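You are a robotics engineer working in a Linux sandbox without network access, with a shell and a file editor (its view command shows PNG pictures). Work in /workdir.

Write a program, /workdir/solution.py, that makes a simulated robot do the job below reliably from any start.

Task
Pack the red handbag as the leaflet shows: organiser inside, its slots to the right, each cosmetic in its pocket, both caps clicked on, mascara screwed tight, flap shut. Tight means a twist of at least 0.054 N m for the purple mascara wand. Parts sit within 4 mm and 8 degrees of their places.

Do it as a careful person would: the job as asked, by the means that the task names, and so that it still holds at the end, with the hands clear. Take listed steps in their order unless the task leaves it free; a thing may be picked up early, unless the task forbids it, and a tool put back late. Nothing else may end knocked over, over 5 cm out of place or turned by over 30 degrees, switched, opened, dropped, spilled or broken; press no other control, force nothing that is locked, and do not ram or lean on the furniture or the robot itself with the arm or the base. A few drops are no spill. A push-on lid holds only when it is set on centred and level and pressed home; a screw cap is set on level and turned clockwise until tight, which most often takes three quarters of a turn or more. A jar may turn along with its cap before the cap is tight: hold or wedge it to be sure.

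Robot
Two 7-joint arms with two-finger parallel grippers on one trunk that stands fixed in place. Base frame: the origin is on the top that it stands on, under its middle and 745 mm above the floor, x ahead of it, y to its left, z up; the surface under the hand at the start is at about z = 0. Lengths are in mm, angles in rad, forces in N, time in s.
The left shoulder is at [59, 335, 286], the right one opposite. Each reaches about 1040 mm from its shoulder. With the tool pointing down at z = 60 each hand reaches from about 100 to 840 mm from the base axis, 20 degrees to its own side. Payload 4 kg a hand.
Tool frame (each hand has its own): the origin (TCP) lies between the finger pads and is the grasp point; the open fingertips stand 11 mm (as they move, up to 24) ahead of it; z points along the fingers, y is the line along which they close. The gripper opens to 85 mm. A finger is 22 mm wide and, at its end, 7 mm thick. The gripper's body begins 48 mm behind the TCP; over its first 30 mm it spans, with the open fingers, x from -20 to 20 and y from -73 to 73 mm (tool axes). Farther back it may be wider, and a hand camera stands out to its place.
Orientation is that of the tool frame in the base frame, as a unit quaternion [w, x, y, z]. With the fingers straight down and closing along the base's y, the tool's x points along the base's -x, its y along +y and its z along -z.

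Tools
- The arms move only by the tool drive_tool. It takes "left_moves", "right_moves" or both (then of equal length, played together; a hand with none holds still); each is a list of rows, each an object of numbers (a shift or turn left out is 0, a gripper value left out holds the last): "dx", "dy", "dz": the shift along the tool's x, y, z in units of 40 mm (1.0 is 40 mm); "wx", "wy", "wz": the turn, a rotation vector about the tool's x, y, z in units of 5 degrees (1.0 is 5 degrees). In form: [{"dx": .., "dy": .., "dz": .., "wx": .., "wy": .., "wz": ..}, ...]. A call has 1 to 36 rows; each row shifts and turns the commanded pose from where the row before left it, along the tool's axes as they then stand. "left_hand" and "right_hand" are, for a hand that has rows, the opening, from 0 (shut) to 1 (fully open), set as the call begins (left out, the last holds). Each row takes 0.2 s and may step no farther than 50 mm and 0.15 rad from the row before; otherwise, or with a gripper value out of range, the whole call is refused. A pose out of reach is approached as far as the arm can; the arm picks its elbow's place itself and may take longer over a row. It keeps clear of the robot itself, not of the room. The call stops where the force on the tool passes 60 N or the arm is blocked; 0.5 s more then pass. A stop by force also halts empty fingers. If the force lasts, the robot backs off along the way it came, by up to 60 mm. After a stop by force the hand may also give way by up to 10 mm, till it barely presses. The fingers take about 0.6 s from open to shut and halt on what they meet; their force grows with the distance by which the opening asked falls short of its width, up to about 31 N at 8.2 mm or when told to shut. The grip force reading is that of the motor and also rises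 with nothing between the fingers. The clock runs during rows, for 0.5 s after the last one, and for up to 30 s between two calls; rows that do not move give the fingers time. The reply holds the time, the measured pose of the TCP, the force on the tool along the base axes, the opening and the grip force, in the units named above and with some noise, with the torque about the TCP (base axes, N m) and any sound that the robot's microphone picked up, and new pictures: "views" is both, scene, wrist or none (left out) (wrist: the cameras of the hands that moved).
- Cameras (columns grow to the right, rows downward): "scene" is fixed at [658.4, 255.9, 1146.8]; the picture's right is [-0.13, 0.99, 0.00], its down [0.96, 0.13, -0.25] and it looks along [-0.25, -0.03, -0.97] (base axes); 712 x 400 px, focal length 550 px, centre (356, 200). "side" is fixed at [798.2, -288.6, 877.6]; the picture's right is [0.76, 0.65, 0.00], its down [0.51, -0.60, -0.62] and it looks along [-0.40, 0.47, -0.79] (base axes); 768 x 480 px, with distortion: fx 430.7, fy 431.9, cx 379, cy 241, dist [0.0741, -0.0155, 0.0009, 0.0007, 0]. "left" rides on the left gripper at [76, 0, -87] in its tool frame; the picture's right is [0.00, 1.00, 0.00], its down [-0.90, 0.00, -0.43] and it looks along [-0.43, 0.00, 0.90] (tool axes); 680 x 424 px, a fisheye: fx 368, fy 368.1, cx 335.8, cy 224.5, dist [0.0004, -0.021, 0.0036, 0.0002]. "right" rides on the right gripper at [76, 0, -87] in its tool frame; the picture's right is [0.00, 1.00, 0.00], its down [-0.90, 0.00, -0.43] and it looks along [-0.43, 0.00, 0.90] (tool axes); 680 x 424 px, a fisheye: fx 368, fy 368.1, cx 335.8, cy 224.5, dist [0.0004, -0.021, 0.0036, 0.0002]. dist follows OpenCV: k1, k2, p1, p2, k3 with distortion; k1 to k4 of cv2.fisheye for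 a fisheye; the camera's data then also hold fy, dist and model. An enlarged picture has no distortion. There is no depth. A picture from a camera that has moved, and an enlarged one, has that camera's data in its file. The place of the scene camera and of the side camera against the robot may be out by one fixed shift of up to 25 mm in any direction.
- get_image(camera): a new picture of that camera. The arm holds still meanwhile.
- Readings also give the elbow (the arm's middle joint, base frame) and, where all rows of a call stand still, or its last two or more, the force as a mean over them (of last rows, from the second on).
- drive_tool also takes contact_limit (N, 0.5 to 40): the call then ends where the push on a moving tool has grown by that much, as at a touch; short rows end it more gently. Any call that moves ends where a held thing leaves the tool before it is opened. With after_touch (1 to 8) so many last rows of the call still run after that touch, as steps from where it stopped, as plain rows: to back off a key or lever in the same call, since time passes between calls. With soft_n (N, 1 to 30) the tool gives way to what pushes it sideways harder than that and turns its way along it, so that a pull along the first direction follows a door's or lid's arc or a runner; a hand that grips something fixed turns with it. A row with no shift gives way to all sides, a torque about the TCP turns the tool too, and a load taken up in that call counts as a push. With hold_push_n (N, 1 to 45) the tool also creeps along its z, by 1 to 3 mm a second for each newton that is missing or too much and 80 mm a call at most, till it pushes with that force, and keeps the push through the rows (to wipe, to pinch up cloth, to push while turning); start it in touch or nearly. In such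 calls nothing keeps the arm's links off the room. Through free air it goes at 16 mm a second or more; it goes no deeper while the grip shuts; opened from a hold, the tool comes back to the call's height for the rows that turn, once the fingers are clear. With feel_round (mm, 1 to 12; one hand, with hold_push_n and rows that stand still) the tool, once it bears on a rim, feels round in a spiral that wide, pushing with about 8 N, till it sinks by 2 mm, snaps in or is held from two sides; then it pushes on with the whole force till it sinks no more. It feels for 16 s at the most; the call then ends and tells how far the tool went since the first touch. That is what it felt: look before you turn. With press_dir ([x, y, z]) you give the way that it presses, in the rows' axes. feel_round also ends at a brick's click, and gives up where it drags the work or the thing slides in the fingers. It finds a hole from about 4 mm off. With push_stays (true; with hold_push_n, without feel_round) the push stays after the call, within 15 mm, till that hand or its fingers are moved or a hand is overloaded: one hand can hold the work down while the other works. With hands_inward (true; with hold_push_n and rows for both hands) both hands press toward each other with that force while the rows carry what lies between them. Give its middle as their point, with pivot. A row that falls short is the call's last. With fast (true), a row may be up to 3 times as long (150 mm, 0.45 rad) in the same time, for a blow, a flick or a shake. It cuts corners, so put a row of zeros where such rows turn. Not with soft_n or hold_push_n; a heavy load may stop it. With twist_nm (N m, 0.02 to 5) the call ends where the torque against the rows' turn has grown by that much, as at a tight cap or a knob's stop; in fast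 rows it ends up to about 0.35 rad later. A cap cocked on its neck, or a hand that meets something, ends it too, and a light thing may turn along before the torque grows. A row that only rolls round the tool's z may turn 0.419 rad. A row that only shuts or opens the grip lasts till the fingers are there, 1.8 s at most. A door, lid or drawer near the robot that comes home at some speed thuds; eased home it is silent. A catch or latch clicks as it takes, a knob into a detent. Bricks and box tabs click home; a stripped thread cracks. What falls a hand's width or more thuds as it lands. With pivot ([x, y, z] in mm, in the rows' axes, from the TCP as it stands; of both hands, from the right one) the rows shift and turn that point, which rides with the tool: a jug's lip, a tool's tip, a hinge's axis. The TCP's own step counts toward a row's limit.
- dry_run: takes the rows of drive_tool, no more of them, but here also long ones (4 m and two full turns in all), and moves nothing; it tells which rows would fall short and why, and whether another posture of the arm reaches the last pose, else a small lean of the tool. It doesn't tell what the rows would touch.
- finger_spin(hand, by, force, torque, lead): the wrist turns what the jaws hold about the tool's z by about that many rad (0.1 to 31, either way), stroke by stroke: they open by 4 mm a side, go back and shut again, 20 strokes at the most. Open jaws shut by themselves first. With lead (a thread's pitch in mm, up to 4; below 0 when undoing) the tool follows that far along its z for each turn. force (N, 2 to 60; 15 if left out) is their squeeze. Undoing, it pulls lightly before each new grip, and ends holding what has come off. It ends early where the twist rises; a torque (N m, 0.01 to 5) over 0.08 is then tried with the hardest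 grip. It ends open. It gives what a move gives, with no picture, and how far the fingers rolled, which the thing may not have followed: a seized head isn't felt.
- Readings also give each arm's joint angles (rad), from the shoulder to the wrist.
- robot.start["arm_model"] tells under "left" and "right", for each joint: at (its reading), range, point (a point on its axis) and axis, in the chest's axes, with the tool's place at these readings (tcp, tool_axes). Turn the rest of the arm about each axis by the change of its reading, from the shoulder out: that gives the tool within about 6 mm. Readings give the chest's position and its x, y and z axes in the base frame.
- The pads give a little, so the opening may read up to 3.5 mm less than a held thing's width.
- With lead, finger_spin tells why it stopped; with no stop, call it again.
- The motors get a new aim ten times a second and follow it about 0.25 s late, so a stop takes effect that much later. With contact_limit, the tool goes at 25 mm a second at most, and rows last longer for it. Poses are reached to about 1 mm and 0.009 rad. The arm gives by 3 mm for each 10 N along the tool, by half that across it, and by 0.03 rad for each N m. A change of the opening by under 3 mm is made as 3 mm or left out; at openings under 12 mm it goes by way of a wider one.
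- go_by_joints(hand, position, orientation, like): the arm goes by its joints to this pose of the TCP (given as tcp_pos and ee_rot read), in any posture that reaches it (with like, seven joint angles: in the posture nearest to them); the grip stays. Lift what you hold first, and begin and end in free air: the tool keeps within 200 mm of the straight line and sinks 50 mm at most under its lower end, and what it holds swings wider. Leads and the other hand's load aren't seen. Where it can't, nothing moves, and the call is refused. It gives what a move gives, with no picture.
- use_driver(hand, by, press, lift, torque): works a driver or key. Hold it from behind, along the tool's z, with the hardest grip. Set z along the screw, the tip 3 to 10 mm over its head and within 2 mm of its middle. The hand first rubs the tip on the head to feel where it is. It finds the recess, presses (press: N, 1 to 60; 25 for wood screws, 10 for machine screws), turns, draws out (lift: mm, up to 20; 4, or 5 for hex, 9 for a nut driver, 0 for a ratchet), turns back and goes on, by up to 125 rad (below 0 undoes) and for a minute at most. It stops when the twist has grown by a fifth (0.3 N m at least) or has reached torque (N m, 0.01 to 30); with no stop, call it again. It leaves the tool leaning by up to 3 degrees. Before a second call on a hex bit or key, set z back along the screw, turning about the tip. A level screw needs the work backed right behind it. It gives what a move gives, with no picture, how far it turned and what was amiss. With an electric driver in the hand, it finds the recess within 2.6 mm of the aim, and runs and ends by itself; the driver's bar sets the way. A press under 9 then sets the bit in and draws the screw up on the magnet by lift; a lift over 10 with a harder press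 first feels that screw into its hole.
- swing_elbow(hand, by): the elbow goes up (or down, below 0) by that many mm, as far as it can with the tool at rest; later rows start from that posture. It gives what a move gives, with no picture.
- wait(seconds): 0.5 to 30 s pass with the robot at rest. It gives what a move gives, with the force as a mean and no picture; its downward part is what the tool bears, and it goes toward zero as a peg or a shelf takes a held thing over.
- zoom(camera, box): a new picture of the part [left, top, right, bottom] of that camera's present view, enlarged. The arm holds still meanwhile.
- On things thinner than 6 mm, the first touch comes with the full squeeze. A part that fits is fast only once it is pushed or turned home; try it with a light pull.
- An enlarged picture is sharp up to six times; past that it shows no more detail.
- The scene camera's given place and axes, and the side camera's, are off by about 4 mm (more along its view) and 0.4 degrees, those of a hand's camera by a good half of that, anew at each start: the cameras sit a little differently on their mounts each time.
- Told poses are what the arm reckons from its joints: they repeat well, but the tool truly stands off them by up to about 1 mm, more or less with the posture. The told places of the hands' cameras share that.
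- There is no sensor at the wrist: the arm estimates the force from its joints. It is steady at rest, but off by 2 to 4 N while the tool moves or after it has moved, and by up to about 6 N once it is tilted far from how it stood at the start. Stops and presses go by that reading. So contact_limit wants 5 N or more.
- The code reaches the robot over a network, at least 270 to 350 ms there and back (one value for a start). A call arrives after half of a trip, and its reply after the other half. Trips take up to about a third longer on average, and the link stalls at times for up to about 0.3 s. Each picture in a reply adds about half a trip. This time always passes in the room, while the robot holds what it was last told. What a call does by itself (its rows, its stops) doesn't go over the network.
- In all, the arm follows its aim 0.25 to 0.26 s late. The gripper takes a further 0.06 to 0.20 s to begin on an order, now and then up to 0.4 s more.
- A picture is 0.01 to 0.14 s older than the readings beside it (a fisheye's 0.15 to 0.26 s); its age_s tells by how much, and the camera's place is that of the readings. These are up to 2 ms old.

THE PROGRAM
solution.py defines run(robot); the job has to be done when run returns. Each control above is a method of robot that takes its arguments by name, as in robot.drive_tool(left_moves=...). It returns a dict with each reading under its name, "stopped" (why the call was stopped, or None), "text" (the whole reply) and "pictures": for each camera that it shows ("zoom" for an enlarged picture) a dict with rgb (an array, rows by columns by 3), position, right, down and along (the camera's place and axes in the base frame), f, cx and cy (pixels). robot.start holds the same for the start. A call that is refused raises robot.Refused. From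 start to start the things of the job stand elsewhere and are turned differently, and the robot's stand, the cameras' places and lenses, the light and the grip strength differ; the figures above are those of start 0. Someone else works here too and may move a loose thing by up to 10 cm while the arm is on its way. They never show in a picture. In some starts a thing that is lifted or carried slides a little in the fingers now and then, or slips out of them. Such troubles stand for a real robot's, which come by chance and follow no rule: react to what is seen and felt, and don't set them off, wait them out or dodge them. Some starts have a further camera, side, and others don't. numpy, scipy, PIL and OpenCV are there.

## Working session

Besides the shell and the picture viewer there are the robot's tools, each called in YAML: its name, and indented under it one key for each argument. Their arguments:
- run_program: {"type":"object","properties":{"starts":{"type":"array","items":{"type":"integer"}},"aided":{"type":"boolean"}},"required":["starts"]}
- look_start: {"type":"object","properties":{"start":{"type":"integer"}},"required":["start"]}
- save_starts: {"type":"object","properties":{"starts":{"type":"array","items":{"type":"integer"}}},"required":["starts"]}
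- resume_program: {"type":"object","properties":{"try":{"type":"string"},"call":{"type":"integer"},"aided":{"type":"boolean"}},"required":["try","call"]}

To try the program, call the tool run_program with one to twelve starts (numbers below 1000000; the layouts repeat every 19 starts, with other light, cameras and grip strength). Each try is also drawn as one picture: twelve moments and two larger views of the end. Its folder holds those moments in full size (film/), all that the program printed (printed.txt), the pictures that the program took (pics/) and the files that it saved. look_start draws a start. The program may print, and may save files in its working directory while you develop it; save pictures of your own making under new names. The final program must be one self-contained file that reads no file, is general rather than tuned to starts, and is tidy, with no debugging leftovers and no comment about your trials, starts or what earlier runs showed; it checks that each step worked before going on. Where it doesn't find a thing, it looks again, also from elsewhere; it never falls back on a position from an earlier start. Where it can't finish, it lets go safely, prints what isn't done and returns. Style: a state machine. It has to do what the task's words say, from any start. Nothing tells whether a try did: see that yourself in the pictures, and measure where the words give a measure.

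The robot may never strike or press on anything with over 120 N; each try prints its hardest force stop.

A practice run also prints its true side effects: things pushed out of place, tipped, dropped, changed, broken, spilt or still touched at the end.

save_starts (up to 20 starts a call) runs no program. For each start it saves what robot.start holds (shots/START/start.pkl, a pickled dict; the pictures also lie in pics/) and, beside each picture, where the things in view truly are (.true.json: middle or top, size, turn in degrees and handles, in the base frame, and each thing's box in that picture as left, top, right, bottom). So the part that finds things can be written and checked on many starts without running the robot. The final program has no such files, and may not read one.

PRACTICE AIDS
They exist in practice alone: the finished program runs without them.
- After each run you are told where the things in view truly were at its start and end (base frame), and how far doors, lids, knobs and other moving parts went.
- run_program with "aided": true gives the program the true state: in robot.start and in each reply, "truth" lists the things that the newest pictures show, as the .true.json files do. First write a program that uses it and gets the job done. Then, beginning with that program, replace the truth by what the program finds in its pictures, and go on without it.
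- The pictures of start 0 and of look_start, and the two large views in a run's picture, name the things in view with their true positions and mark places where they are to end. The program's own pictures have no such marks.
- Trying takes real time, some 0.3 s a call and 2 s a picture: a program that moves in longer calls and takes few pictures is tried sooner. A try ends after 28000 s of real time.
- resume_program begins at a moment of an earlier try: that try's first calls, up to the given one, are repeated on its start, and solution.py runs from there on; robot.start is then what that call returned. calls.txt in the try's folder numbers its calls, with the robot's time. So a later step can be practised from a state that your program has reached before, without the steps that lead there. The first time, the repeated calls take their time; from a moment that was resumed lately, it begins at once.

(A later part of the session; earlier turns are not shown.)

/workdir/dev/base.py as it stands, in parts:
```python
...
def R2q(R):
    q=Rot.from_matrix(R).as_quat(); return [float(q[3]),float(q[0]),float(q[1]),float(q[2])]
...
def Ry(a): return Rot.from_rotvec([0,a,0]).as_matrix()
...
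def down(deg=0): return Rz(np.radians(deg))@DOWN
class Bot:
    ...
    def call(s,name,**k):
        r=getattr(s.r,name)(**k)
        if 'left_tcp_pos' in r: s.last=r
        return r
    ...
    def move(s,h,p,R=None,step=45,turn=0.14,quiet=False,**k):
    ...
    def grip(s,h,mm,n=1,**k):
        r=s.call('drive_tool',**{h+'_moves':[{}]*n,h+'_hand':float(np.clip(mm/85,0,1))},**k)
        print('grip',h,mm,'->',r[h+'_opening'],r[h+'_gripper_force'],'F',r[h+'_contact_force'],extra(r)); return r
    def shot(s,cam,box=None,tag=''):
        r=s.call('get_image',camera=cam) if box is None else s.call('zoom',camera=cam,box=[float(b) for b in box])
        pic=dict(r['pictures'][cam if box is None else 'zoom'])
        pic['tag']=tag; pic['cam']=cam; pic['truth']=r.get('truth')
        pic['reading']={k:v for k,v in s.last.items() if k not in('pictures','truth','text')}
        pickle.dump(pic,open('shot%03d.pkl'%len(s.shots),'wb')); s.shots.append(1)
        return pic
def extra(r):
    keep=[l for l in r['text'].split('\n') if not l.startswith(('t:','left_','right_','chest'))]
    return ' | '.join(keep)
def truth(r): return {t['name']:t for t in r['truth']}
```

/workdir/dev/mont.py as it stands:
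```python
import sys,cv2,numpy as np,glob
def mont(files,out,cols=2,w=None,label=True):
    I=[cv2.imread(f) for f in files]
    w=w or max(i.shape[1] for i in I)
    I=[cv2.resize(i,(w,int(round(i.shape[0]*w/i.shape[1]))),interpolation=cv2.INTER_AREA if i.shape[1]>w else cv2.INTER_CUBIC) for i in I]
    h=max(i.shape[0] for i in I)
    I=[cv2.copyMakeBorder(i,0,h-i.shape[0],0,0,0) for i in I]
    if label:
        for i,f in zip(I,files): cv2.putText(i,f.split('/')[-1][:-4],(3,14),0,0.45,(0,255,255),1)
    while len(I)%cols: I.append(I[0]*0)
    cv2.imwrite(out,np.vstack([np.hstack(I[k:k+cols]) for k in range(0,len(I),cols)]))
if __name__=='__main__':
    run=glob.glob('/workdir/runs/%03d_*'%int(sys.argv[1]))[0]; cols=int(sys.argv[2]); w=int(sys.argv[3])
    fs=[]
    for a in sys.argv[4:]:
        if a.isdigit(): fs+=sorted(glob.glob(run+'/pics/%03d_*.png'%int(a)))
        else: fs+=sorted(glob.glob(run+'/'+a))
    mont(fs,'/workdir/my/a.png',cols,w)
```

run_program:
  starts: [12]
  aided: true

```text
start 12: the program ran to its end; ended at 51 s after 37 calls; force stops 0; side effects: none; picture: runs/004_start12/film.png
truly, at the start (base frame, mm): red handbag middle [360.0, 290.0, 80.0], turned 90.0 degrees; beige organiser middle [255.0, 32.0, 72.0], turned 90.0 degrees; gold lipstick middle [403.0, -101.0, 36.0], turned 13.0 degrees; purple mascara middle [375.0, 30.0, 41.0], turned 90.0 degrees; teal perfume spray middle [375.0, 100.0, 50.0], turned 90.0 degrees; orange serum bottle middle [420.0, 490.0, 69.0], turned 90.0 degrees; pink highlighter carton middle [310.0, 510.0, 46.0], turned 90.0 degrees; black blusher compact middle [310.0, 590.0, 40.0], turned 90.0 degrees; gold lipstick cap middle [528.0, -66.0, 10.0], turned 32.0 degrees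; purple mascara wand middle [455.0, 30.0, 70.0], turned 90.0 degrees; teal perfume cap middle [455.0, 100.0, 35.0], turned 90.0 degrees; steel wand stand middle [455.0, 30.0, 49.0], turned 90.0 degrees; red handbag flap middle [250.0, 290.0, 163.0], turned to 172.0 degrees (shut 0.0, open 172.0); white work board middle [350.0, 290.0, 11.0], turned 90.0 degrees
truly, at the end (base frame, mm): red handbag middle [360.0, 290.0, 80.0], turned 90.0 degrees; beige organiser middle [255.0, 32.0, 72.0], turned 90.0 degrees; gold lipstick middle [403.0, -101.0, 36.0], turned 13.0 degrees; purple mascara middle [375.0, 30.0, 41.0], turned 90.0 degrees; teal perfume spray middle [375.0, 100.0, 50.0], turned 90.0 degrees; orange serum bottle middle [420.0, 490.0, 69.0], turned 90.0 degrees; pink highlighter carton middle [310.0, 510.0, 46.0], turned 90.0 degrees; black blusher compact middle [310.0, 590.0, 40.0], turned 90.0 degrees; gold lipstick cap middle [528.0, -66.0, 10.0], turned 32.0 degrees; purple mascara wand middle [455.0, 30.0, 70.0], turned 90.0 degrees; teal perfume cap middle [455.0, 100.0, 35.0], turned 90.0 degrees; red handbag flap middle [250.0, 290.0, 163.0], turned to 172.0 degrees (shut 0.0, open 172.0); white work board middle [350.0, 290.0, 11.0], turned 90.0 degrees; steel wand stand middle [455.0, 30.0, 49.0], turned 90.0 degrees
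truly, parts that move: red handbag flap turns from 0 (shut) to 172 (open) degrees: 172 at the start, 172 to 172 on the way, 172 at the end
9, -1.396] t 21.1
move right [ 420. -150.  250.] err [-0.7  0.  -0.8] [ 0.34 -0.11 -0.23] F [0.6, 1.7, 0.4] op 85.2 0.1 None right joints allow a turn about the tool's z of: [5.934, -1.571] t 23.5
move left [430. 300. 290.] err [0.1 0.  0.1] [ 0.23 -0.11  0.  ] F [-0.9, 1.1, 1.5] op 85.2 0.1 None left joints allow a turn about the tool's z of: [6.283, 0.0] t 24.7
move left [420. 290. 230.] err [ 0.3  0.1 -0.1] [0.   0.11 0.  ] F [0.2, -0.3, 1.7] op 85.2 0.0 None left joints allow a turn about the tool's z of: [6.283, -1.047] t 25.9
move left [330. 290. 300.] err [-0.5 -0.3 -0.1] [-0.23 -0.11 -0.11] F [-0.5, -0.1, 0.8] op 85.2 0.0 None left joints allow a turn about the tool's z of: [6.109, -1.222] t 28.9
move left [380. 540. 230.] err [-0.8  0.6 -0.2] [-0.34  0.    0.34] F [-1.6, -0.8, 1.5] op 85.2 0.0 None left joints allow a turn about the tool's z of: [6.283, -0.349] t 31.4
move left [420. 420. 330.] err [ 0.  -0.6 -0.4] [ 0.23  0.11 -0.11] F [-0.1, -0.3, 0.2] op 85.2 0.1 None left joints allow a turn about the tool's z of: [6.283, 0.0] t 34.2
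move right [420. 100. 400.] err [ -0.9 -39.  -24.5] [  0.08   0.08 -13.97] F [-0.1, 0.5, 0.6] op 85.2 0.2 None right hand out of reach, approached as far as the arm can: row 11 (row 11: joint 6, 7 at its end (1 is at the shoulder); short by 22.0 mm and 0.122 rad) | right joints allow a turn about the tool's z of: [6.283, 0.0] t 37.5
left hand would fall short: row 1 (row 1: joint 3, 7 at its end (1 is at the shoulder); short by 73.0 mm and 1.571 rad; another posture of the arm reaches the last pose)
move left [420. 330. 390.] err [ -2.   59.2 -40.8] [ 56.62 -57.73 -36.29] F [-1.7, -0.3, -0.7] op 85.2 0.0 None left hand out of reach, approached as far as the arm can: row 7 (row 7: joint 3, 6, 7 at its end (1 is at the shoulder); short by 6.0 mm and 0.122 rad) | left joints allow a turn about the tool's z of: [6.283, 0.0] t 40.8
grip right 85 -> 85.2 0.0 F [-0.2, 0.5, 0.7] right joints allow a turn about the tool's z of: [6.283, 0.0]
grip right 40 -> 40.4 0.0 F [-0.2, 0.5, 0.7] right joints allow a turn about the tool's z of: [6.283, 0.0]
grip right 20 -> 20.4 0.1 F [0.8, 0.5, 0.7] right joints allow a turn about the tool's z of: [6.283, 0.0]
grip right 0 -> 0.0 20.0 F [0.8, 0.4, 0.7] right joints allow a turn about the tool's z of: [6.283, 0.0]
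move right [420. 100. 400.] err [0.6 0.6 0. ] [-0.34  0.23  0.23] F [0.5, 1.7, 0.2] op 0.0 19.5 None right joints allow a turn about the tool's z of: [5.236, -1.047] t 50.3
```

```bash
cd /workdir; ls runs/004_start12/pics | grep png | tr '\n' ' '; python3 - <<'E'
import sys,glob; sys.path.insert(0,'dev')
from mont import mont
f=sorted(glob.glob('runs/004_start12/pics/*zoom.png'))
mont([f[i] for i in (1,2,3,5,6,7)],'my/a.png',3,640)
E
```

```text
000_left.png 000_right.png 000_scene.png 000_side.png 003_zoom.png 007_zoom.png 010_zoom.png 015_zoom.png 018_zoom.png 023_zoom.png 026_zoom.png 028_zoom.png 036_zoom.png 038_zoom.png 040_zoom.png 043_zoom.png 045_zoom.png 
```

View /workdir/my/a.png

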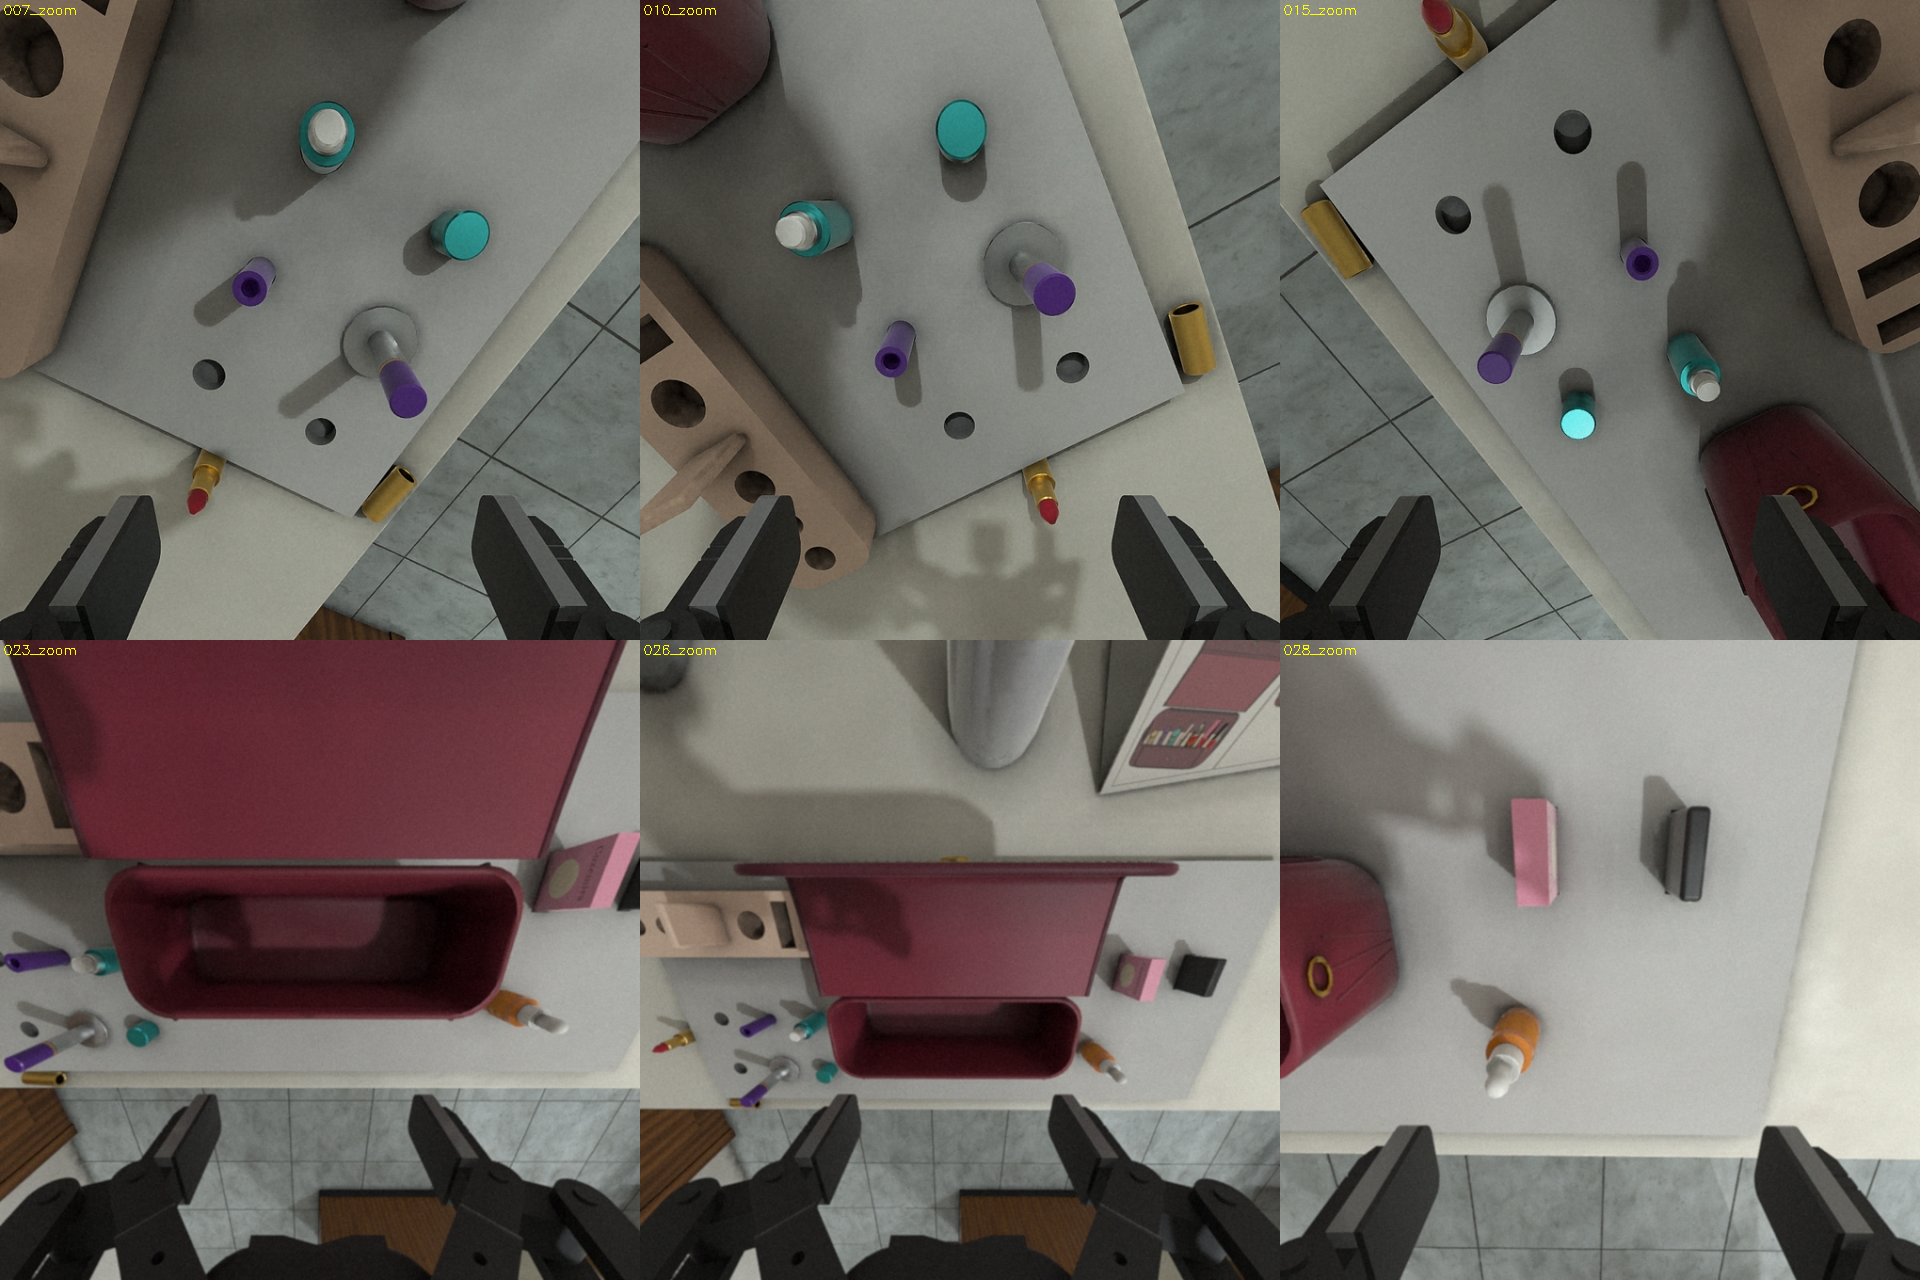

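```bash
cd /workdir; ls -l --time-style=full-iso runs/004_start12/solution.py runs/004_start12/film.png runs/004_start12/shot00[0-9].pkl | awk '{print $7,$9}'; cat > dev/kin.py <<'E'
import numpy as np,pickle
from scipy.spatial.transform import Rotation as Rot
from scipy.optimize import least_squares
class Kin:
    def __init__(s,m,chest=np.array([0,0,285.8])):
        s.at=np.array(m['at']); s.rng=np.array(m['range']); s.pt=np.array(m['point'])+chest; s.ax=np.array(m['axis']); s.ax/=np.linalg.norm(s.ax,axis=1)[:,None]
        s.tcp=np.array(m['tcp'])+chest; s.R=np.array(m['tool_axes']).T
    def fk(s,q,pts=False):
        R=np.eye(3); t=np.zeros(3); P=[]
        for i in range(7):
            P.append(R@s.pt[i]+t)
            Ri=Rot.from_rotvec(s.ax[i]*(q[i]-s.at[i])).as_matrix()
            t=t+R@(s.pt[i]-Ri@s.pt[i]); R=R@Ri
        return (R@s.tcp+t,R@s.R)+((np.array(P),) if pts else ())
    def ik(s,p,R,q0,w=1.0):
        def f(q):
            a,B=s.fk(q); return np.r_[a-p,300*Rot.from_matrix(B@R.T).as_rotvec(),w*(q-q0)]
        r=least_squares(f,np.clip(q0,s.rng[:,0]+.051,s.rng[:,1]-.051),bounds=(s.rng[:,0]+.05,s.rng[:,1]-.05))
        return r.x,np.linalg.norm(r.fun[:6])
E
python3 - <<'E'
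import sys; sys.path.insert(0,'/workdir/dev')
from base import *; from kin import *
d=pickle.load(open('/workdir/shots/0/start.pkl','rb'))
for h in('left','right'):
    k=Kin(d['arm_model'][h]); print(h,k.fk(np.zeros(7),True))
    for p in ([355,200,120],[355,390,120],[450,-30,60],[140,150,10],[620,400,60]):
        for yaw in (0,-90,-180,-270):
            q0=k.at.copy()
            for y in np.linspace(0,yaw,6): q0,e=k.ik(np.array(p,float),down(y),q0*np.array([1,1,0,1,0,1,1]),np.array([.1,.1,3,.1,.1,.1,.1]))
            print(p,yaw,q0,round(e,1))
for s in range(19):
    d=pickle.load(open(f'/workdir/shots/{s}/start.pkl','rb'))
    print(s,d['left_joint angles'],d['right_joint angles'],d['left_ee_rot'],d['right_ee_rot'])
E
```

```text
00:00:00.000000000 runs/004_start12/film.png
15:46:29.630379952 runs/004_start12/shot000.pkl
15:46:34.562203451 runs/004_start12/shot001.pkl
15:46:39.225499440 runs/004_start12/shot002.pkl
15:46:46.806315836 runs/004_start12/shot003.pkl
15:46:51.635124822 runs/004_start12/shot004.pkl
15:46:57.250084249 runs/004_start12/shot005.pkl
15:47:01.644573037 runs/004_start12/shot006.pkl
15:47:05.056816691 runs/004_start12/shot007.pkl
15:47:18.561561515 runs/004_start12/shot008.pkl
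15:47:21.328811689 runs/004_start12/shot009.pkl
15:46:24.701054037 runs/004_start12/solution.py
left (array([  59.73,  328.69, 1330.43]), array([[-1.,  0., -0.],
       [-0., -1., -0.],
       [-0., -0.,  1.]]), array([[  60.  ,  330.  ,  157.5 ],
       [  59.99,  335.36,  285.8 ],
       [  59.98,  341.77,  496.2 ],
       [  59.97,  335.34,  706.58],
       [  59.92,  328.98,  915.03],
       [  59.9 ,  328.77, 1020.93],
       [  59.83,  328.63, 1188.43]]))
[355, 200, 120] 0 [ 1.07  0.42  0.87  2.2  -0.5   0.72 -3.  ] 0.1
[355, 200, 120] -90 [ 0.41  0.33 -0.    2.18  0.    0.63 -1.98] 0.0
[355, 200, 120] -180 [ 0.41  0.33 -0.    2.18  0.    0.63 -0.41] 0.0
[355, 200, 120] -270 [ 0.41  0.33 -0.    2.18  0.    0.63  1.16] 0.0
[355, 390, 120] 0 [-0.21  0.3  -0.    2.24 -0.    0.6  -2.94] 0.0
[355, 390, 120] -90 [-0.2   0.3  -0.    2.24  0.    0.6  -1.37] 0.0
[355, 390, 120] -180 [-0.21  0.3  -0.    2.24  0.    0.6   0.2 ] 0.0
[355, 390, 120] -270 [-0.21  0.3  -0.    2.24  0.    0.6   1.78] 0.0
[450, -30, 60] 0 [ 1.4   1.31  1.52  1.55 -1.31  1.53 -3.  ] 0.3
[450, -30, 60] -90 [ 0.74  0.79 -0.    1.52  0.    0.83 -2.31] 0.0
[450, -30, 60] -180 [ 0.74  0.79 -0.    1.52  0.    0.83 -0.74] 0.0
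[450, -30, 60] -270 [ 0.74  0.79 -0.    1.52  0.    0.83  0.83] 0.0
[140, 150, 10] 0 [ 1.7   0.73  0.79  2.48 -1.18  0.54 -3.  ] 46.6
[140, 150, 10] -90 [ 1.06  0.59 -0.1   2.48  0.29  0.18 -3.  ] 40.9
[140, 150, 10] -180 [ 0.33  1.3  -1.45  2.48  1.41  1.28 -2.76] 35.4
[140, 150, 10] -270 [ 1.14  1.6   2.    2.48 -0.95  1.99 -3.  ] 162.6
[620, 400, 60] 0 [-0.12  0.85  0.01  1.38 -0.01  0.91 -3.  ] 0.0
[620, 400, 60] -90 [-0.13  0.85 -0.    1.38  0.    0.91 -1.44] 0.0
[620, 400, 60] -180 [-0.13  0.85 -0.    1.38  0.    0.91  0.13] 0.0
[620, 400, 60] -270 [-0.13  0.85 -0.    1.38  0.    0.91  1.7 ] 0.0
right (array([  59.94, -328.73, 1330.52]), array([[-1.,  0.,  0.],
       [-0., -1., -0.],
       [ 0., -0.,  1.]]), array([[  60.  , -330.  ,  157.5 ],
       [  59.94, -335.38,  285.8 ],
       [  60.  , -341.73,  496.25],
       [  59.97, -335.34,  706.66],
       [  60.05, -329.02,  915.09],
       [  59.96, -328.89, 1021.02],
       [  59.99, -328.73, 1188.52]]))
[355, 200, 120] 0 [1.06 0.86 0.   1.13 0.   1.15 2.08] 0.0
[355, 200, 120] -90 [ 1.06  0.86  0.    1.13 -0.    1.15  0.51] 0.0
[355, 200, 120] -180 [ 1.06  0.86  0.    1.13 -0.    1.15 -1.06] 0.0
[355, 200, 120] -270 [ 1.06  0.86  0.    1.13 -0.    1.15 -2.63] 0.0
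[355, 390, 120] 0 [ 1.22  1.35  1.11  0.08 -1.1   1.66  2.  ] 39.4
[355, 390, 120] -90 [ 1.22  1.35  1.11  0.08 -1.1   1.66  0.42] 39.3
[355, 390, 120] -180 [ 1.22  1.35  1.11  0.08 -1.1   1.66 -1.15] 39.3
[355, 390, 120] -270 [ 1.22  1.35  1.12  0.08 -1.1   1.66 -2.72] 39.4
[450, -30, 60] 0 [0.65 0.73 0.   1.67 0.   0.74 2.49] 0.0
[450, -30, 60] -90 [ 0.65  0.73  0.    1.67 -0.    0.74  0.92] 0.0
[450, -30, 60] -180 [ 0.65  0.73  0.    1.67 -0.    0.74 -0.65] 0.0
[450, -30, 60] -270 [ 0.65  0.73  0.    1.67 -0.    0.74 -2.22] 0.0
[140, 150, 10] 0 [1.4  0.81 0.   1.71 0.   0.62 1.74] 0.0
[140, 150, 10] -90 [ 1.4   0.81  0.    1.71 -0.    0.62  0.17] 0.0
[140, 150, 10] -180 [ 1.4   0.81  0.    1.71 -0.    0.62 -1.4 ] 0.0
[140, 150, 10] -270 [ 1.4   0.81  0.    1.71 -0.    0.62 -2.97] 0.0
[620, 400, 60] 0 [ 0.97  1.47  1.64  0.08 -1.64  1.36  2.26] 131.8
[620, 400, 60] -90 [ 0.97  1.47  1.64  0.08 -1.64  1.36  0.69] 131.8
[620, 400, 60] -180 [ 0.97  1.47  1.64  0.08 -1.64  1.36 -0.88] 131.8
[620, 400, 60] -270 [ 0.97  1.47  1.64  0.08 -1.64  1.36 -2.45] 131.8
0 [-0.244, 0.34, 0.475, 1.464, -0.155, 1.374, -2.414] [0.822, 0.377, 0.0, 1.333, 0.0, 1.433, 2.318] [0.0, 0.001, 1.0, 0.0] [0.0, 0.001, 1.0, 0.0]
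1 [-1.543, 0.079, -0.368, 1.511, 0.028, 1.555, -1.97] [0.778, 0.311, 0.007, 1.206, -0.003, 1.623, 2.37] [0.0, -0.002, 1.0, 0.0] [0.0, 0.0, 1.0, 0.0]
2 [-0.014, 0.113, 0.55, 1.532, -0.059, 1.513, -2.578] [0.798, 0.328, 0.012, 1.19, -0.005, 1.621, 2.356] [0.0, 0.0, 1.0, 0.0] [0.0, 0.0, 1.0, 0.001]
3 [-0.098, 0.138, 0.443, 1.682, -0.059, 1.333, -2.59] [0.899, 0.48, 0.002, 1.321, 0.0, 1.34, 2.244] [0.0, 0.001, 1.0, 0.0] [0.0, 0.0, 1.0, 0.0]
4 [0.173, 0.117, 0.681, 1.695, -0.073, 1.356, -2.621] [0.803, 0.653, -0.016, 0.853, 0.009, 1.635, 2.328] [0.0, 0.0, 1.0, 0.001] [0.0, 0.0, 1.0, 0.0]
5 [0.368, 0.236, 0.916, 1.379, -0.187, 1.616, -2.616] [0.81, 0.356, -0.003, 1.281, 0.0, 1.506, 2.33] [0.0, 0.0, 1.0, 0.0] [-0.001, -0.001, 1.0, 0.0]
6 [-0.169, 0.077, 0.442, 1.524, -0.031, 1.548, -2.532] [0.831, 0.422, -0.021, 1.412, 0.009, 1.306, 2.29] [0.0, 0.0, 1.0, 0.001] [0.0, 0.0, 1.0, 0.0]
7 [-0.01, 0.113, 0.553, 1.55, -0.059, 1.496, -2.574] [0.841, 0.394, 0.005, 1.316, -0.002, 1.433, 2.306] [-0.001, 0.002, 1.0, 0.001] [0.0, 0.0, 1.0, -0.001]
8 [-0.045, 0.246, 0.565, 1.508, -0.133, 1.424, -2.524] [0.808, 0.37, -0.007, 1.382, 0.002, 1.388, 2.327] [0.001, 0.001, 1.0, 0.0] [0.0, 0.001, 1.0, 0.001]
9 [0.017, 0.12, 0.572, 1.452, -0.063, 1.587, -2.588] [0.691, 0.522, 1.089, 1.641, -0.48, 1.276, -2.655] [0.0, 0.001, 1.0, 0.001] [0.0, 0.0, 1.0, 0.0]
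10 [0.536, 0.363, 1.117, 1.578, -0.328, 1.408, -2.534] [0.707, 0.272, -0.051, 1.3, 0.014, 1.569, 2.388] [0.0, -0.001, 1.0, 0.001] [0.0, -0.001, 1.0, 0.0]
11 [-0.155, 0.134, 0.436, 1.553, -0.058, 1.466, -2.546] [0.915, 0.429, 0.072, 1.187, -0.033, 1.527, 2.292] [0.0, 0.0, 1.0, 0.0] [-0.001, 0.001, 1.0, 0.001]
12 [0.473, 0.278, 0.791, 1.564, -0.201, 1.384, -2.805] [0.803, 0.394, -0.019, 1.457, 0.009, 1.29, 2.316] [0.0, 0.001, 1.0, 0.0] [0.0, 0.001, 1.0, 0.0]
13 [0.154, 0.204, 0.494, 1.424, -0.093, 1.534, -2.805] [0.805, 0.335, 0.016, 1.312, -0.005, 1.494, 2.353] [0.001, 0.002, 1.0, 0.002] [0.0, 0.001, 1.0, 0.0]
14 [0.246, 0.227, 0.592, 1.639, -0.131, 1.316, -2.777] [0.846, 0.393, 0.01, 1.283, -0.003, 1.464, 2.306] [0.001, 0.0, 1.0, 0.0] [0.001, 0.0, 1.0, 0.001]
15 [0.03, 0.108, 0.618, 1.491, -0.061, 1.562, -2.557] [0.524, 0.429, 0.784, 1.634, -0.319, 1.21, -2.813] [0.0, -0.001, 1.0, 0.0] [0.0, 0.0, 1.0, 0.0]
16 [0.258, 0.225, 0.581, 1.564, -0.126, 1.389, -2.808] [0.815, 0.38, -0.003, 1.41, 0.002, 1.349, 2.321] [0.001, 0.0, 1.0, -0.001] [0.0, 0.001, 1.0, 0.0]
17 [0.239, 0.232, 0.691, 1.384, -0.145, 1.578, -2.704] [0.798, 0.36, 0.0, 1.436, 0.0, 1.344, 2.342] [-0.001, 0.001, 1.0, 0.001] [0.0, 0.001, 1.0, 0.0]
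18 [-0.363, 0.449, 0.436, 1.33, -0.185, 1.401, -2.347] [0.648, 0.49, -0.044, 0.974, 0.021, 1.676, 2.457] [0.0, 0.001, 1.0, 0.001] [0.0, 0.0, 1.0, 0.0]
```

```bash
cd /workdir; cat >> dev/base.py <<'E'
from kin import Kin
def toolR(z,xhint):
    z=np.array(z,float); z/=np.linalg.norm(z); x=np.array(xhint,float); x-=z*(x@z); x/=np.linalg.norm(x)
    return np.column_stack([x,np.cross(z,x),z])
def joints(b,h,p,R,seed=None):
    k=Kin(b.r.start['arm_model'][h]) if 'arm_model' in b.r.start else Kin(pickle.load(open('/workdir/shots/0/start.pkl','rb'))['arm_model'][h])
    best=None
    for j7 in (-2,0,2):
        q0=np.array([0.4 if h=='left' else 0.8,0.5,0,1.6,0,1,j7]) if seed is None else np.array(seed,float)
        q,e=k.ik(np.array(p,float),R,q0,np.array([.1,.1,1,.1,.3,.1,.01]))
        c=e*10+abs(q[2])+abs(q[4])+0.1*abs(q[6])
        if best is None or c<best[0]: best=(c,q,e)
    r=b.call('go_by_joints',hand=h,position=list(map(float,p)),orientation=R2q(R),like=list(map(float,best[1])))
    print('joints',h,p,best[1],best[2],'->',r[h+'_joint angles'],r[h+'_tcp_pos'],extra(r),r['t'])
def look_at(cam,target,up):
    """tool pose whose camera at cam looks at target"""
    a=np.array(target,float)-cam; R=toolR(a,up)@Ry(np.radians(25.4))
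    return np.array(cam,float)-R@[76,0,-87],R
E
cat > solution.py <<'E'
import sys; sys.path.insert(0,'/workdir/dev')
from base import *
def run(robot):
    b=Bot(robot); T=truth(robot.start)
    S=np.array([400,160,330.])
    p,R=look_at(np.array([400,-160,330.]),S,[0,0,1])
    joints(b,'right',p,R)
    joints(b,'left',S,down(-90))
    b.move('left',S,down(-90))
    for o in (85,30,18):
        b.grip('left',o); b.shot('right',[216,60,456,280])
    b.move('left',S,down(-180)); b.shot('right',[156,10,516,280])
    b.grip('left',45)
    for name,z,zt in (('gold lipstick',55,0),('purple mascara',70,0),('teal perfume spray',70,0),('purple mascara wand',112,0),('orange serum bottle',100,0),('gold lipstick cap',55,0),('teal perfume cap',50,0)):
        c=np.array(T[name]['centre']); g=np.array([c[0],c[1],z])
        b.move('left',[c[0],c[1],280],down(-180)); b.move('left',g+[0,0,70],down(-180)); b.move('left',g,down(-180),step=15); b.move('left',g,down(-180))
        b.grip('left',0)
        b.shot('left',[236,200,436,400])
        b.move('left',g+[0,0,70],step=15); b.move('left',[c[0],c[1],280]); r=b.move('left',S+[0,0,20],down(-90))
        pic=b.shot('right',[266,155,406,295]); print(truth(pic and {'truth':pic['truth']}).get(name))
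        b.move('left',[c[0],c[1],280],down(-180)); b.move('left',g+[0,0,70],down(-180));b.move('left',g+[0,0,60],down(-180)); b.move('left',g,down(-180),step=10,contact_limit=8)
        b.grip('left',45); b.move('left',[c[0],c[1],280])
E
```

```text
(no output)
```

run_program:
  starts: [17]
  aided: true

```text
start 17: the program crashed; ended at 0 s after 1 calls; force stops 0; side effects: none; picture: runs/005_start17/film.png
truly, at the start (base frame, mm): red handbag middle [348.0, 287.0, 80.0], turned 89.0 degrees; beige organiser middle [240.0, 30.0, 72.0], turned 89.0 degrees; gold lipstick middle [359.0, -43.0, 46.0], turned 89.0 degrees; purple mascara middle [360.0, 27.0, 41.0], turned 89.0 degrees; teal perfume spray middle [361.0, 97.0, 50.0], turned 89.0 degrees; orange serum bottle middle [411.0, 486.0, 69.0], turned 89.0 degrees; pink highlighter carton middle [301.0, 507.0, 46.0], turned 89.0 degrees; black blusher compact middle [302.0, 587.0, 40.0], turned 89.0 degrees; gold lipstick cap middle [439.0, -44.0, 31.0], turned 89.0 degrees; purple mascara wand middle [440.0, 26.0, 70.0], turned 89.0 degrees; teal perfume cap middle [441.0, 96.0, 35.0], turned 89.0 degrees; steel wand stand middle [440.0, 26.0, 49.0], turned 89.0 degrees; red handbag flap middle [238.0, 288.0, 163.0], turned to 172.0 degrees (shut 0.0, open 172.0); white work board middle [338.0, 287.0, 11.0], turned 89.0 degrees
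truly, at the end (base frame, mm): red handbag middle [348.0, 287.0, 80.0], turned 89.0 degrees; beige organiser middle [240.0, 30.0, 72.0], turned 89.0 degrees; gold lipstick middle [359.0, -43.0, 46.0], turned 89.0 degrees; purple mascara middle [360.0, 27.0, 41.0], turned 89.0 degrees; teal perfume spray middle [361.0, 97.0, 50.0], turned 89.0 degrees; orange serum bottle middle [411.0, 486.0, 69.0], turned 89.0 degrees; pink highlighter carton middle [301.0, 507.0, 46.0], turned 89.0 degrees; black blusher compact middle [302.0, 587.0, 40.0], turned 89.0 degrees; gold lipstick cap middle [439.0, -44.0, 31.0], turned 89.0 degrees; purple mascara wand middle [440.0, 26.0, 70.0], turned 89.0 degrees; teal perfume cap middle [441.0, 96.0, 35.0], turned 89.0 degrees; steel wand stand middle [440.0, 26.0, 49.0], turned 89.0 degrees; red handbag flap middle [238.0, 288.0, 163.0], turned to 172.0 degrees (shut 0.0, open 172.0); white work board middle [338.0, 287.0, 11.0], turned 89.0 degrees
truly, parts that move: red handbag flap turns from 0 (shut) to 172 (open) degrees: 172 at the start, 172 to 172 on the way, 172 at the end
Traceback (most recent call last):
  File "solution.py", line 7, in run
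    joints(b,'right',p,R)
    ~~~~~~^^^^^^^^^^^^^^^
  File "/workdir/dev/base.py", line 64, in joints
    r=b.call('go_by_joints',hand=h,position=list(map(float,p)),orientation=R2q(R),like=list(map(float,best[1])))
  File "/workdir/dev/base.py", line 16, in call
    r=getattr(s.r,name)(**k)
Refused: it found no way there; nothing moved
```

```bash
cd /workdir; python3 - <<'E'
import sys; sys.path.insert(0,'/workdir/dev')
from base import *
d=pickle.load(open('/workdir/shots/17/start.pkl','rb'))
k=Kin(d['arm_model']['right'])
for cam,S in (([400,-160,330],[400,160,330]),([400,-70,380],[560,207,380]),([380,-60,330],[540,217,330])):
  for up in ([0,0,1],[0,0,-1]):
    p,R=look_at(np.array(cam,float),S,up)
    for j7 in (-2,0,2):
        q,e=k.ik(p,R,np.array([.8,.5,0,1.6,0,1,j7]),np.array([.1,.1,1,.1,.3,.1,.01])); print(p,q,round(e,1))
E
```

```text
[400.   -48.81 298.66] [-0.01  1.1  -0.02  2.15  1.62 -1.99  0.12] 0.0
[400.   -48.81 298.66] [-0.74  1.6  -1.09  2.13 -1.14  0.84  3.  ] 0.0
[400.   -48.81 298.66] [-0.74  1.6  -1.09  2.13 -1.14  0.84  3.  ] 0.0
[400.   -48.81 361.34] [-0.    0.24 -0.01  2.03 -1.22  1.29 -0.93] 0.0
[400.   -48.81 361.34] [-0.    0.24 -0.01  2.03 -1.22  1.29 -0.93] 0.0
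[400.   -48.81 361.34] [ 2.15 -0.9   1.44  2.06  3.   -0.56  1.22] 0.0
[455.61  26.28 348.66] [ 0.18  1.01 -0.31  2.38  0.83 -1.99  0.38] 0.0
[455.61  26.28 348.66] [ 0.18  1.01 -0.31  2.38  0.83 -1.99  0.38] 0.0
[455.61  26.28 348.66] [ 0.52  0.79  0.18  2.37 -2.51  1.99  3.  ] 46.7
[455.61  26.28 411.34] [ 0.42  0.03  0.    2.09 -1.59  0.56 -1.24] 0.0
[455.61  26.28 411.34] [ 0.42  0.03  0.    2.09 -1.59  0.56 -1.24] 0.0
[455.61  26.28 411.34] [ 0.42  0.03  0.    2.09  1.55 -0.56  1.89] 0.0
[435.61  36.28 298.66] [ 0.14  1.23 -0.42  2.36  0.95 -1.99  0.63] 0.0
[435.61  36.28 298.66] [ 0.14  1.23 -0.42  2.36  0.95 -1.99  0.63] 0.0
[435.61  36.28 298.66] [ 0.14  1.23 -0.42  2.36  0.95 -1.99  0.63] 0.0
[435.61  36.28 361.34] [ 0.49  0.08  0.01  2.23 -1.96  0.55 -0.86] 0.0
[435.61  36.28 361.34] [ 0.49  0.08  0.01  2.23 -1.96  0.55 -0.86] 0.0
[435.61  36.28 361.34] [ 0.48  0.08 -0.    2.23  1.19 -0.55  2.27] 0.0
```

```bash
cd /workdir; sed -i 's/S,\[0,0,1\])/S,[0,0,-1])/; s/b.shot(.right.,\[216,60,456,280\])/b.shot("right",[216,170,456,390])/; s/\[156,10,516,280\]/[156,170,516,420]/' solution.py; sed -i "s/    joints(b,'right',p,R)/    b.move('left',[400,500,330]); b.move('right',[400,-150,400]); joints(b,'right',p,R)/" solution.py
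```

```text
(no output)
```

run_program:
  starts: [17]
  aided: true

```text
start 17: the program ran to its end; ended at 223 s after 126 calls; force stops 2, the hardest at 67 N; side effects: none; picture: runs/006_start17/film.png
truly, at the start (base frame, mm): red handbag middle [348.0, 287.0, 80.0], turned 89.0 degrees; beige organiser middle [240.0, 30.0, 72.0], turned 89.0 degrees; gold lipstick middle [359.0, -43.0, 46.0], turned 89.0 degrees; purple mascara middle [360.0, 27.0, 41.0], turned 89.0 degrees; teal perfume spray middle [361.0, 97.0, 50.0], turned 89.0 degrees; orange serum bottle middle [411.0, 486.0, 69.0], turned 89.0 degrees; pink highlighter carton middle [301.0, 507.0, 46.0], turned 89.0 degrees; black blusher compact middle [302.0, 587.0, 40.0], turned 89.0 degrees; gold lipstick cap middle [439.0, -44.0, 31.0], turned 89.0 degrees; purple mascara wand middle [440.0, 26.0, 70.0], turned 89.0 degrees; teal perfume cap middle [441.0, 96.0, 35.0], turned 89.0 degrees; steel wand stand middle [440.0, 26.0, 49.0], turned 89.0 degrees; red handbag flap middle [238.0, 288.0, 163.0], turned to 172.0 degrees (shut 0.0, open 172.0); white work board middle [338.0, 287.0, 11.0], turned 89.0 degrees
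truly, at the end (base frame, mm): red handbag middle [348.0, 287.0, 80.0], turned 89.0 degrees; beige organiser middle [240.0, 30.0, 72.0], turned 89.0 degrees; gold lipstick middle [359.0, -43.0, 46.0], turned 89.0 degrees; purple mascara middle [360.0, 26.0, 41.0], turned 89.0 degrees; teal perfume spray middle [360.0, 97.0, 50.0], turned 89.0 degrees; orange serum bottle middle [411.0, 486.0, 69.0], turned 89.0 degrees; pink highlighter carton middle [301.0, 507.0, 46.0], turned 89.0 degrees; black blusher compact middle [302.0, 587.0, 40.0], turned 89.0 degrees; gold lipstick cap middle [439.0, -44.0, 31.0], turned 89.0 degrees; purple mascara wand middle [440.0, 25.0, 70.0], turned 89.0 degrees; teal perfume cap middle [441.0, 96.0, 35.0], turned 90.0 degrees; steel wand stand middle [440.0, 26.0, 49.0], turned 89.0 degrees; red handbag flap middle [238.0, 288.0, 163.0], turned to 172.0 degrees (shut 0.0, open 172.0); white work board middle [338.0, 287.0, 11.0], turned 89.0 degrees
truly, parts that move: red handbag flap turns from 0 (shut) to 172 (open) degrees: 172 at the start, 172 to 172 on the way, 172 at the end
 44.7 0.1 None left joints allow a turn about the tool's z of: [4.712, -3.491] | stops so far: 3, the hardest at 67 N t 200.0
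move left [441.  96.  50.] err [ 0.4 -0.3  1. ] [-0.23 -0.11  0.11] F [0.3, 1.2, -1.3] op 44.7 0.1 None left joints allow a turn about the tool's z of: [4.712, -3.491] | stops so far: 3, the hardest at 67 N t 201.0
grip left 0 -> 22.9 22.0 F [0.7, 1.7, -0.6] left joints allow a turn about the tool's z of: [4.712, -3.491] | stops so far: 3, the hardest at 67 N
move left [441.  96. 120.] err [ 0.1 -1.   0.1] [-0.    0.    0.11] F [-0.8, 2.0, -3.1] op 22.9 21.8 None left joints allow a turn about the tool's z of: [4.538, -3.491] | stops so far: 3, the hardest at 67 N t 204.8
move left [441.  96. 280.] err [-0.8 -0.5 -0.3] [ 0.23 -0.12 -0.11] F [-0.2, -0.8, -1.8] op 22.9 21.4 None left joints allow a turn about the tool's z of: [4.538, -2.618] | stops so far: 3, the hardest at 67 N t 206.4
move left [400. 160. 350.] err [0.2 0.  1.1] [0.08 0.57 0.08] F [-0.1, -0.3, -1.5] op 22.9 21.9 None left joints allow a turn about the tool's z of: [5.236, -1.047] | stops so far: 3, the hardest at 67 N t 209.6
{'name': 'teal perfume cap', 'centre': [400.0, 159.0, 336.0], 'size': [23.0, 23.0, 26.0], 'yaw': 180.0, 'tilt': 1, 'foot_top_z': [323.0, 349.0]}
move left [441.  96. 280.] err [ 1.2  0.4 -0.2] [ 0.   -0.46 -0.  ] F [-0.2, 0.7, 0.3] op 22.9 21.7 None left joints allow a turn about the tool's z of: [4.538, -2.618] | stops so far: 3, the hardest at 67 N t 213.3
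move left [441.  96. 120.] err [-0.5 -0.7  0.4] [0.   0.   0.11] F [-1.1, 1.0, 1.0] op 22.9 22.4 None left joints allow a turn about the tool's z of: [4.538, -3.491] | stops so far: 3, the hardest at 67 N t 214.9
move left [441.  96. 110.] err [-0.1  0.6 -0.1] [-0.    0.11  0.11] F [0.5, 0.1, 1.0] op 22.9 21.8 None left joints allow a turn about the tool's z of: [4.538, -3.491] | stops so far: 3, the hardest at 67 N t 215.9
move left [441.  96.  50.] err [ 0.1 -0.3  0. ] [0.   0.   0.11] F [-0.1, 0.6, 1.9] op 22.9 21.9 None left joints allow a turn about the tool's z of: [4.712, -3.491] | stops so far: 3, the hardest at 67 N t 219.2
grip left 45 -> 45.1 0.1 F [-0.2, 0.7, 1.5] left joints allow a turn about the tool's z of: [4.712, -3.491] | stops so far: 3, the hardest at 67 N
move left [441.  96. 280.] err [-1.4  0.1  0.7] [-0.11 -0.23  0.  ] F [-0.1, 0.0, -0.8] op 45.1 0.0 None left joints allow a turn about the tool's z of: [4.538, -2.618] | stops so far: 3, the hardest at 67 N t 222.7
```

```bash
cd /workdir; sed -i "s/'chest'))\]/'chest','left joints','right joints','stops so far'))]/" dev/base.py; grep -v "None left joints\|None right joints" runs/006_start17/printed.txt | sed 's/left joints allow.*//' | cut -c1-260; python3 - <<'E'
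import sys,glob; sys.path.insert(0,'dev')
from mont import mont
f=sorted(glob.glob('runs/006_start17/pics/*zoom.png'))
mont([f[i] for i in (0,1,2,3)],'my/a.png',2,680)
E
```

```text
joints right [400.   -48.81 361.34] [-0.    0.24 -0.01  2.03 -1.22  1.29 -0.93] 0.00046879693978017783 -> [0.021, 0.237, 0.021, 2.028, -1.223, 1.299, -0.923] [400.1, -48.4, 361.5]  14.8
joints left [400. 160. 330.] [ 0.46  0.17 -0.    1.59 -0.    1.38 -2.03] 1.6364758592589764e-05 -> [0.494, 0.169, 0.037, 1.597, -0.002, 1.374, -2.028] [400.1, 159.9, 330.1]  17.7
grip left 85 -> 85.3 0.1 F [-0.6, 0.2, -1.1] 
grip left 30 -> 29.6 0.0 F [-0.5, 0.2, -1.2] 
grip left 18 -> 17.6 0.1 F [-0.5, 0.2, -1.1] 
grip left 45 -> 44.7 0.1 F [-0.5, 1.4, -0.7] 
move left [359. -43. 125.] err [-4.2 -5.9 93.1] [-2.98  0.11 -0.34] F [0.1, 0.1, -0.8] op 44.7 0.0 stopped in row 3 (right hand): the arm was blocked; the commanded pose is now the measured one left hand out of reach, approached as far as the arm can: row 2 (r
move left [359. -43.  55.] err [  6.1  -5.7 105.7] [-5.04 -5.5   0.69] F [-3.7, 5.1, 35.4] op 44.7 0.2 None left hand out of reach, approached as far as the arm can: row 6 (row 6: the arm would meet the other arm; short by 6.0 mm and 0.0 rad) | 
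move left [359. -43.  55.] err [  5.9  -5.7 105.3] [-4.93 -5.39  0.57] F [-3.7, 4.6, 35.0] op 44.7 0.2 None left hand out of reach, approached as far as the arm can: row 1 (row 1: the arm would meet the other arm; short by 35.0 mm and 0.035 rad) | 
grip left 0 -> 0.0 18.1 F [-3.3, 5.5, 33.4] 
move left [359. -43. 125.] err [ 6.3 -5.6 34.8] [0. 0. 0.] F [-3.4, 5.5, 33.4] op 0.0 18.1 None left hand out of reach, approached as far as the arm can: row 1 (row 1: the arm would meet the other arm; short by 12.0 mm and 0.0 rad) | 
{'name': 'gold lipstick', 'centre': [359.0, -43.0, 46.0], 'size': [19.0, 19.0, 71.0], 'yaw': 89.0, 'tilt': 0, 'foot_top_z': [10.0, 81.0]}
move left [359. -43. 125.] err [ 4.8 -7.8 36.1] [-4.59 -4.47  0.23] F [-3.2, 4.1, 35.3] op 0.0 17.7 None left hand out of reach, approached as far as the arm can: row 4 (row 4: the arm would meet the other arm; short by 11.0 mm and 0.0 rad) | 
move left [359. -43. 115.] err [ 5.  -7.9 45.9] [-4.82 -4.47  0.34] F [-2.4, 4.0, 35.7] op 0.0 18.1 None left hand out of reach, approached as far as the arm can: row 1 (row 1: the arm would meet the other arm; short by 23.0 mm and 0.052 rad) | 
move left [359. -43.  55.] err [  4.9  -7.9 105.8] [-4.82 -4.47  0.34] F [-2.5, 4.0, 35.6] op 0.0 18.1 None left hand out of reach, approached as far as the arm can: row 1 (row 1: the arm would meet the other arm; short by 10.0 mm and 0.017 rad) | 
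grip left 45 -> 44.7 0.1 F [-2.2, 3.4, 36.2] 
grip left 0 -> 16.0 22.2 F [-0.5, -0.9, -1.9] 
{'name': 'purple mascara', 'centre': [400.0, 159.0, 320.0], 'size': [16.0, 16.0, 62.0], 'yaw': 179.0, 'tilt': 1, 'foot_top_z': [289.0, 351.0]}
grip left 45 -> 45.1 0.0 F [-0.2, -0.4, 0.8] 
grip left 0 -> 22.9 22.0 F [0.4, -0.5, 0.7] 
{'name': 'teal perfume spray', 'centre': [400.0, 159.0, 329.0], 'size': [23.0, 23.0, 80.0], 'yaw': 179.0, 'tilt': 1, 'foot_top_z': [289.0, 370.0]}
grip left 45 -> 44.7 0.0 F [0.3, -0.2, 0.7] 
grip left 0 -> 16.0 21.4 F [0.2, 1.4, 1.5] 
{'name': 'purple mascara wand', 'centre': [399.0, 160.0, 307.0], 'size': [16.0, 16.0, 83.0], 'yaw': 179.0, 'tilt': 0, 'foot_top_z': [265.0, 348.0]}
grip left 45 -> 44.7 0.0 F [-0.2, -0.6, 0.9] 
grip left 0 -> 18.9 22.2 F [1.4, 0.6, -0.4] 
{'name': 'orange serum bottle', 'centre': [399.0, 160.0, 318.0], 'size': [28.0, 28.0, 93.0], 'yaw': 179.0, 'tilt': 0, 'foot_top_z': [272.0, 365.0]}
grip left 45 -> 44.7 0.1 F [-0.7, 0.1, 1.8] 
move left [439. -44. 125.] err [ 1.1 -7.8 41.7] [-2.18  1.37 -0.11] F [5.1, 9.4, 4.7] op 44.7 0.1 None left hand out of reach, approached as far as the arm can: row 4 (row 4: the arm would meet the other arm; short by 39.0 mm and 0.0 rad) | 
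move left [439. -44.  55.] err [  1.4  -7.6 111.6] [-2.18  1.26 -0.  ] F [5.1, 9.4, 4.6] op 44.7 0.0 None left hand out of reach, approached as far as the arm can: row 1 (row 1: the arm would meet the other arm; short by 14.0 mm and 0.0 rad) | 
move left [439. -44.  55.] err [  1.4  -7.6 111.6] [-2.18  1.26 -0.  ] F [5.1, 9.5, 4.6] op 44.7 0.0 None left hand out of reach, approached as far as the arm can: row 1 (row 1: the arm would meet the other arm; short by 37.0 mm and 0.017 rad) | 
grip left 0 -> 0.0 18.0 F [5.0, 9.1, 4.4] 
move left [439. -44. 125.] err [ 1.6 -7.6 41.3] [0. 0. 0.] F [5.2, 8.7, 4.7] op 0.0 17.1 None left hand out of reach, approached as far as the arm can: row 1 (row 1: the arm would meet the other arm; short by 13.0 mm and 0.0 rad) | 
{'name': 'gold lipstick cap', 'centre': [439.0, -44.0, 31.0], 'size': [19.0, 19.0, 42.0], 'yaw': 89.0, 'tilt': 0, 'foot_top_z': [10.0, 52.0]}
move left [439. -44. 125.] err [ 1.1 -1.5 92.9] [-3.67  0.57 -0.46] F [0.2, 0.4, -0.2] op 0.8 0.0 stopped in row 4 (left hand): the force on the tool passed its limit at 60 N (the readings are from after the stop) (hand on the other arm); the commanded pose is
move left [439. -44. 115.] err [ 1.8  2.7 23.8] [-1.03  0.46 -0.11] F [1.5, 3.4, 0.1] op 0.0 0.0 None left hand out of reach, approached as far as the arm can: row 3 (row 3: the arm would meet the other arm; short by 23.0 mm and 0.017 rad) | 
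move left [439. -44.  55.] err [ 1.5  2.3 82.5] [-1.03  0.34 -0.11] F [0.7, 3.6, 1.2] op 0.0 0.1 None left hand out of reach, approached as far as the arm can: row 1 (row 1: the arm would meet the other arm; short by 8.0 mm and 0.0 rad) | 
grip left 45 -> 44.7 0.0 F [0.9, 4.0, 0.5] 
move left [441.  96. 280.] err [-11.  -86.3 -19.6] [ 7.68 -0.11 -1.03] F [1.2, 2.2, -0.4] op 44.7 0.1 stopped in row 4 (left hand): the force on the tool passed its limit at 67 N (the readings are from after the stop) (hand on the other arm); the commanded pos
grip left 0 -> 22.9 22.0 F [0.7, 1.7, -0.6] 
{'name': 'teal perfume cap', 'centre': [400.0, 159.0, 336.0], 'size': [23.0, 23.0, 26.0], 'yaw': 180.0, 'tilt': 1, 'foot_top_z': [323.0, 349.0]}
grip left 45 -> 45.1 0.1 F [-0.2, 0.7, 1.5] 
```

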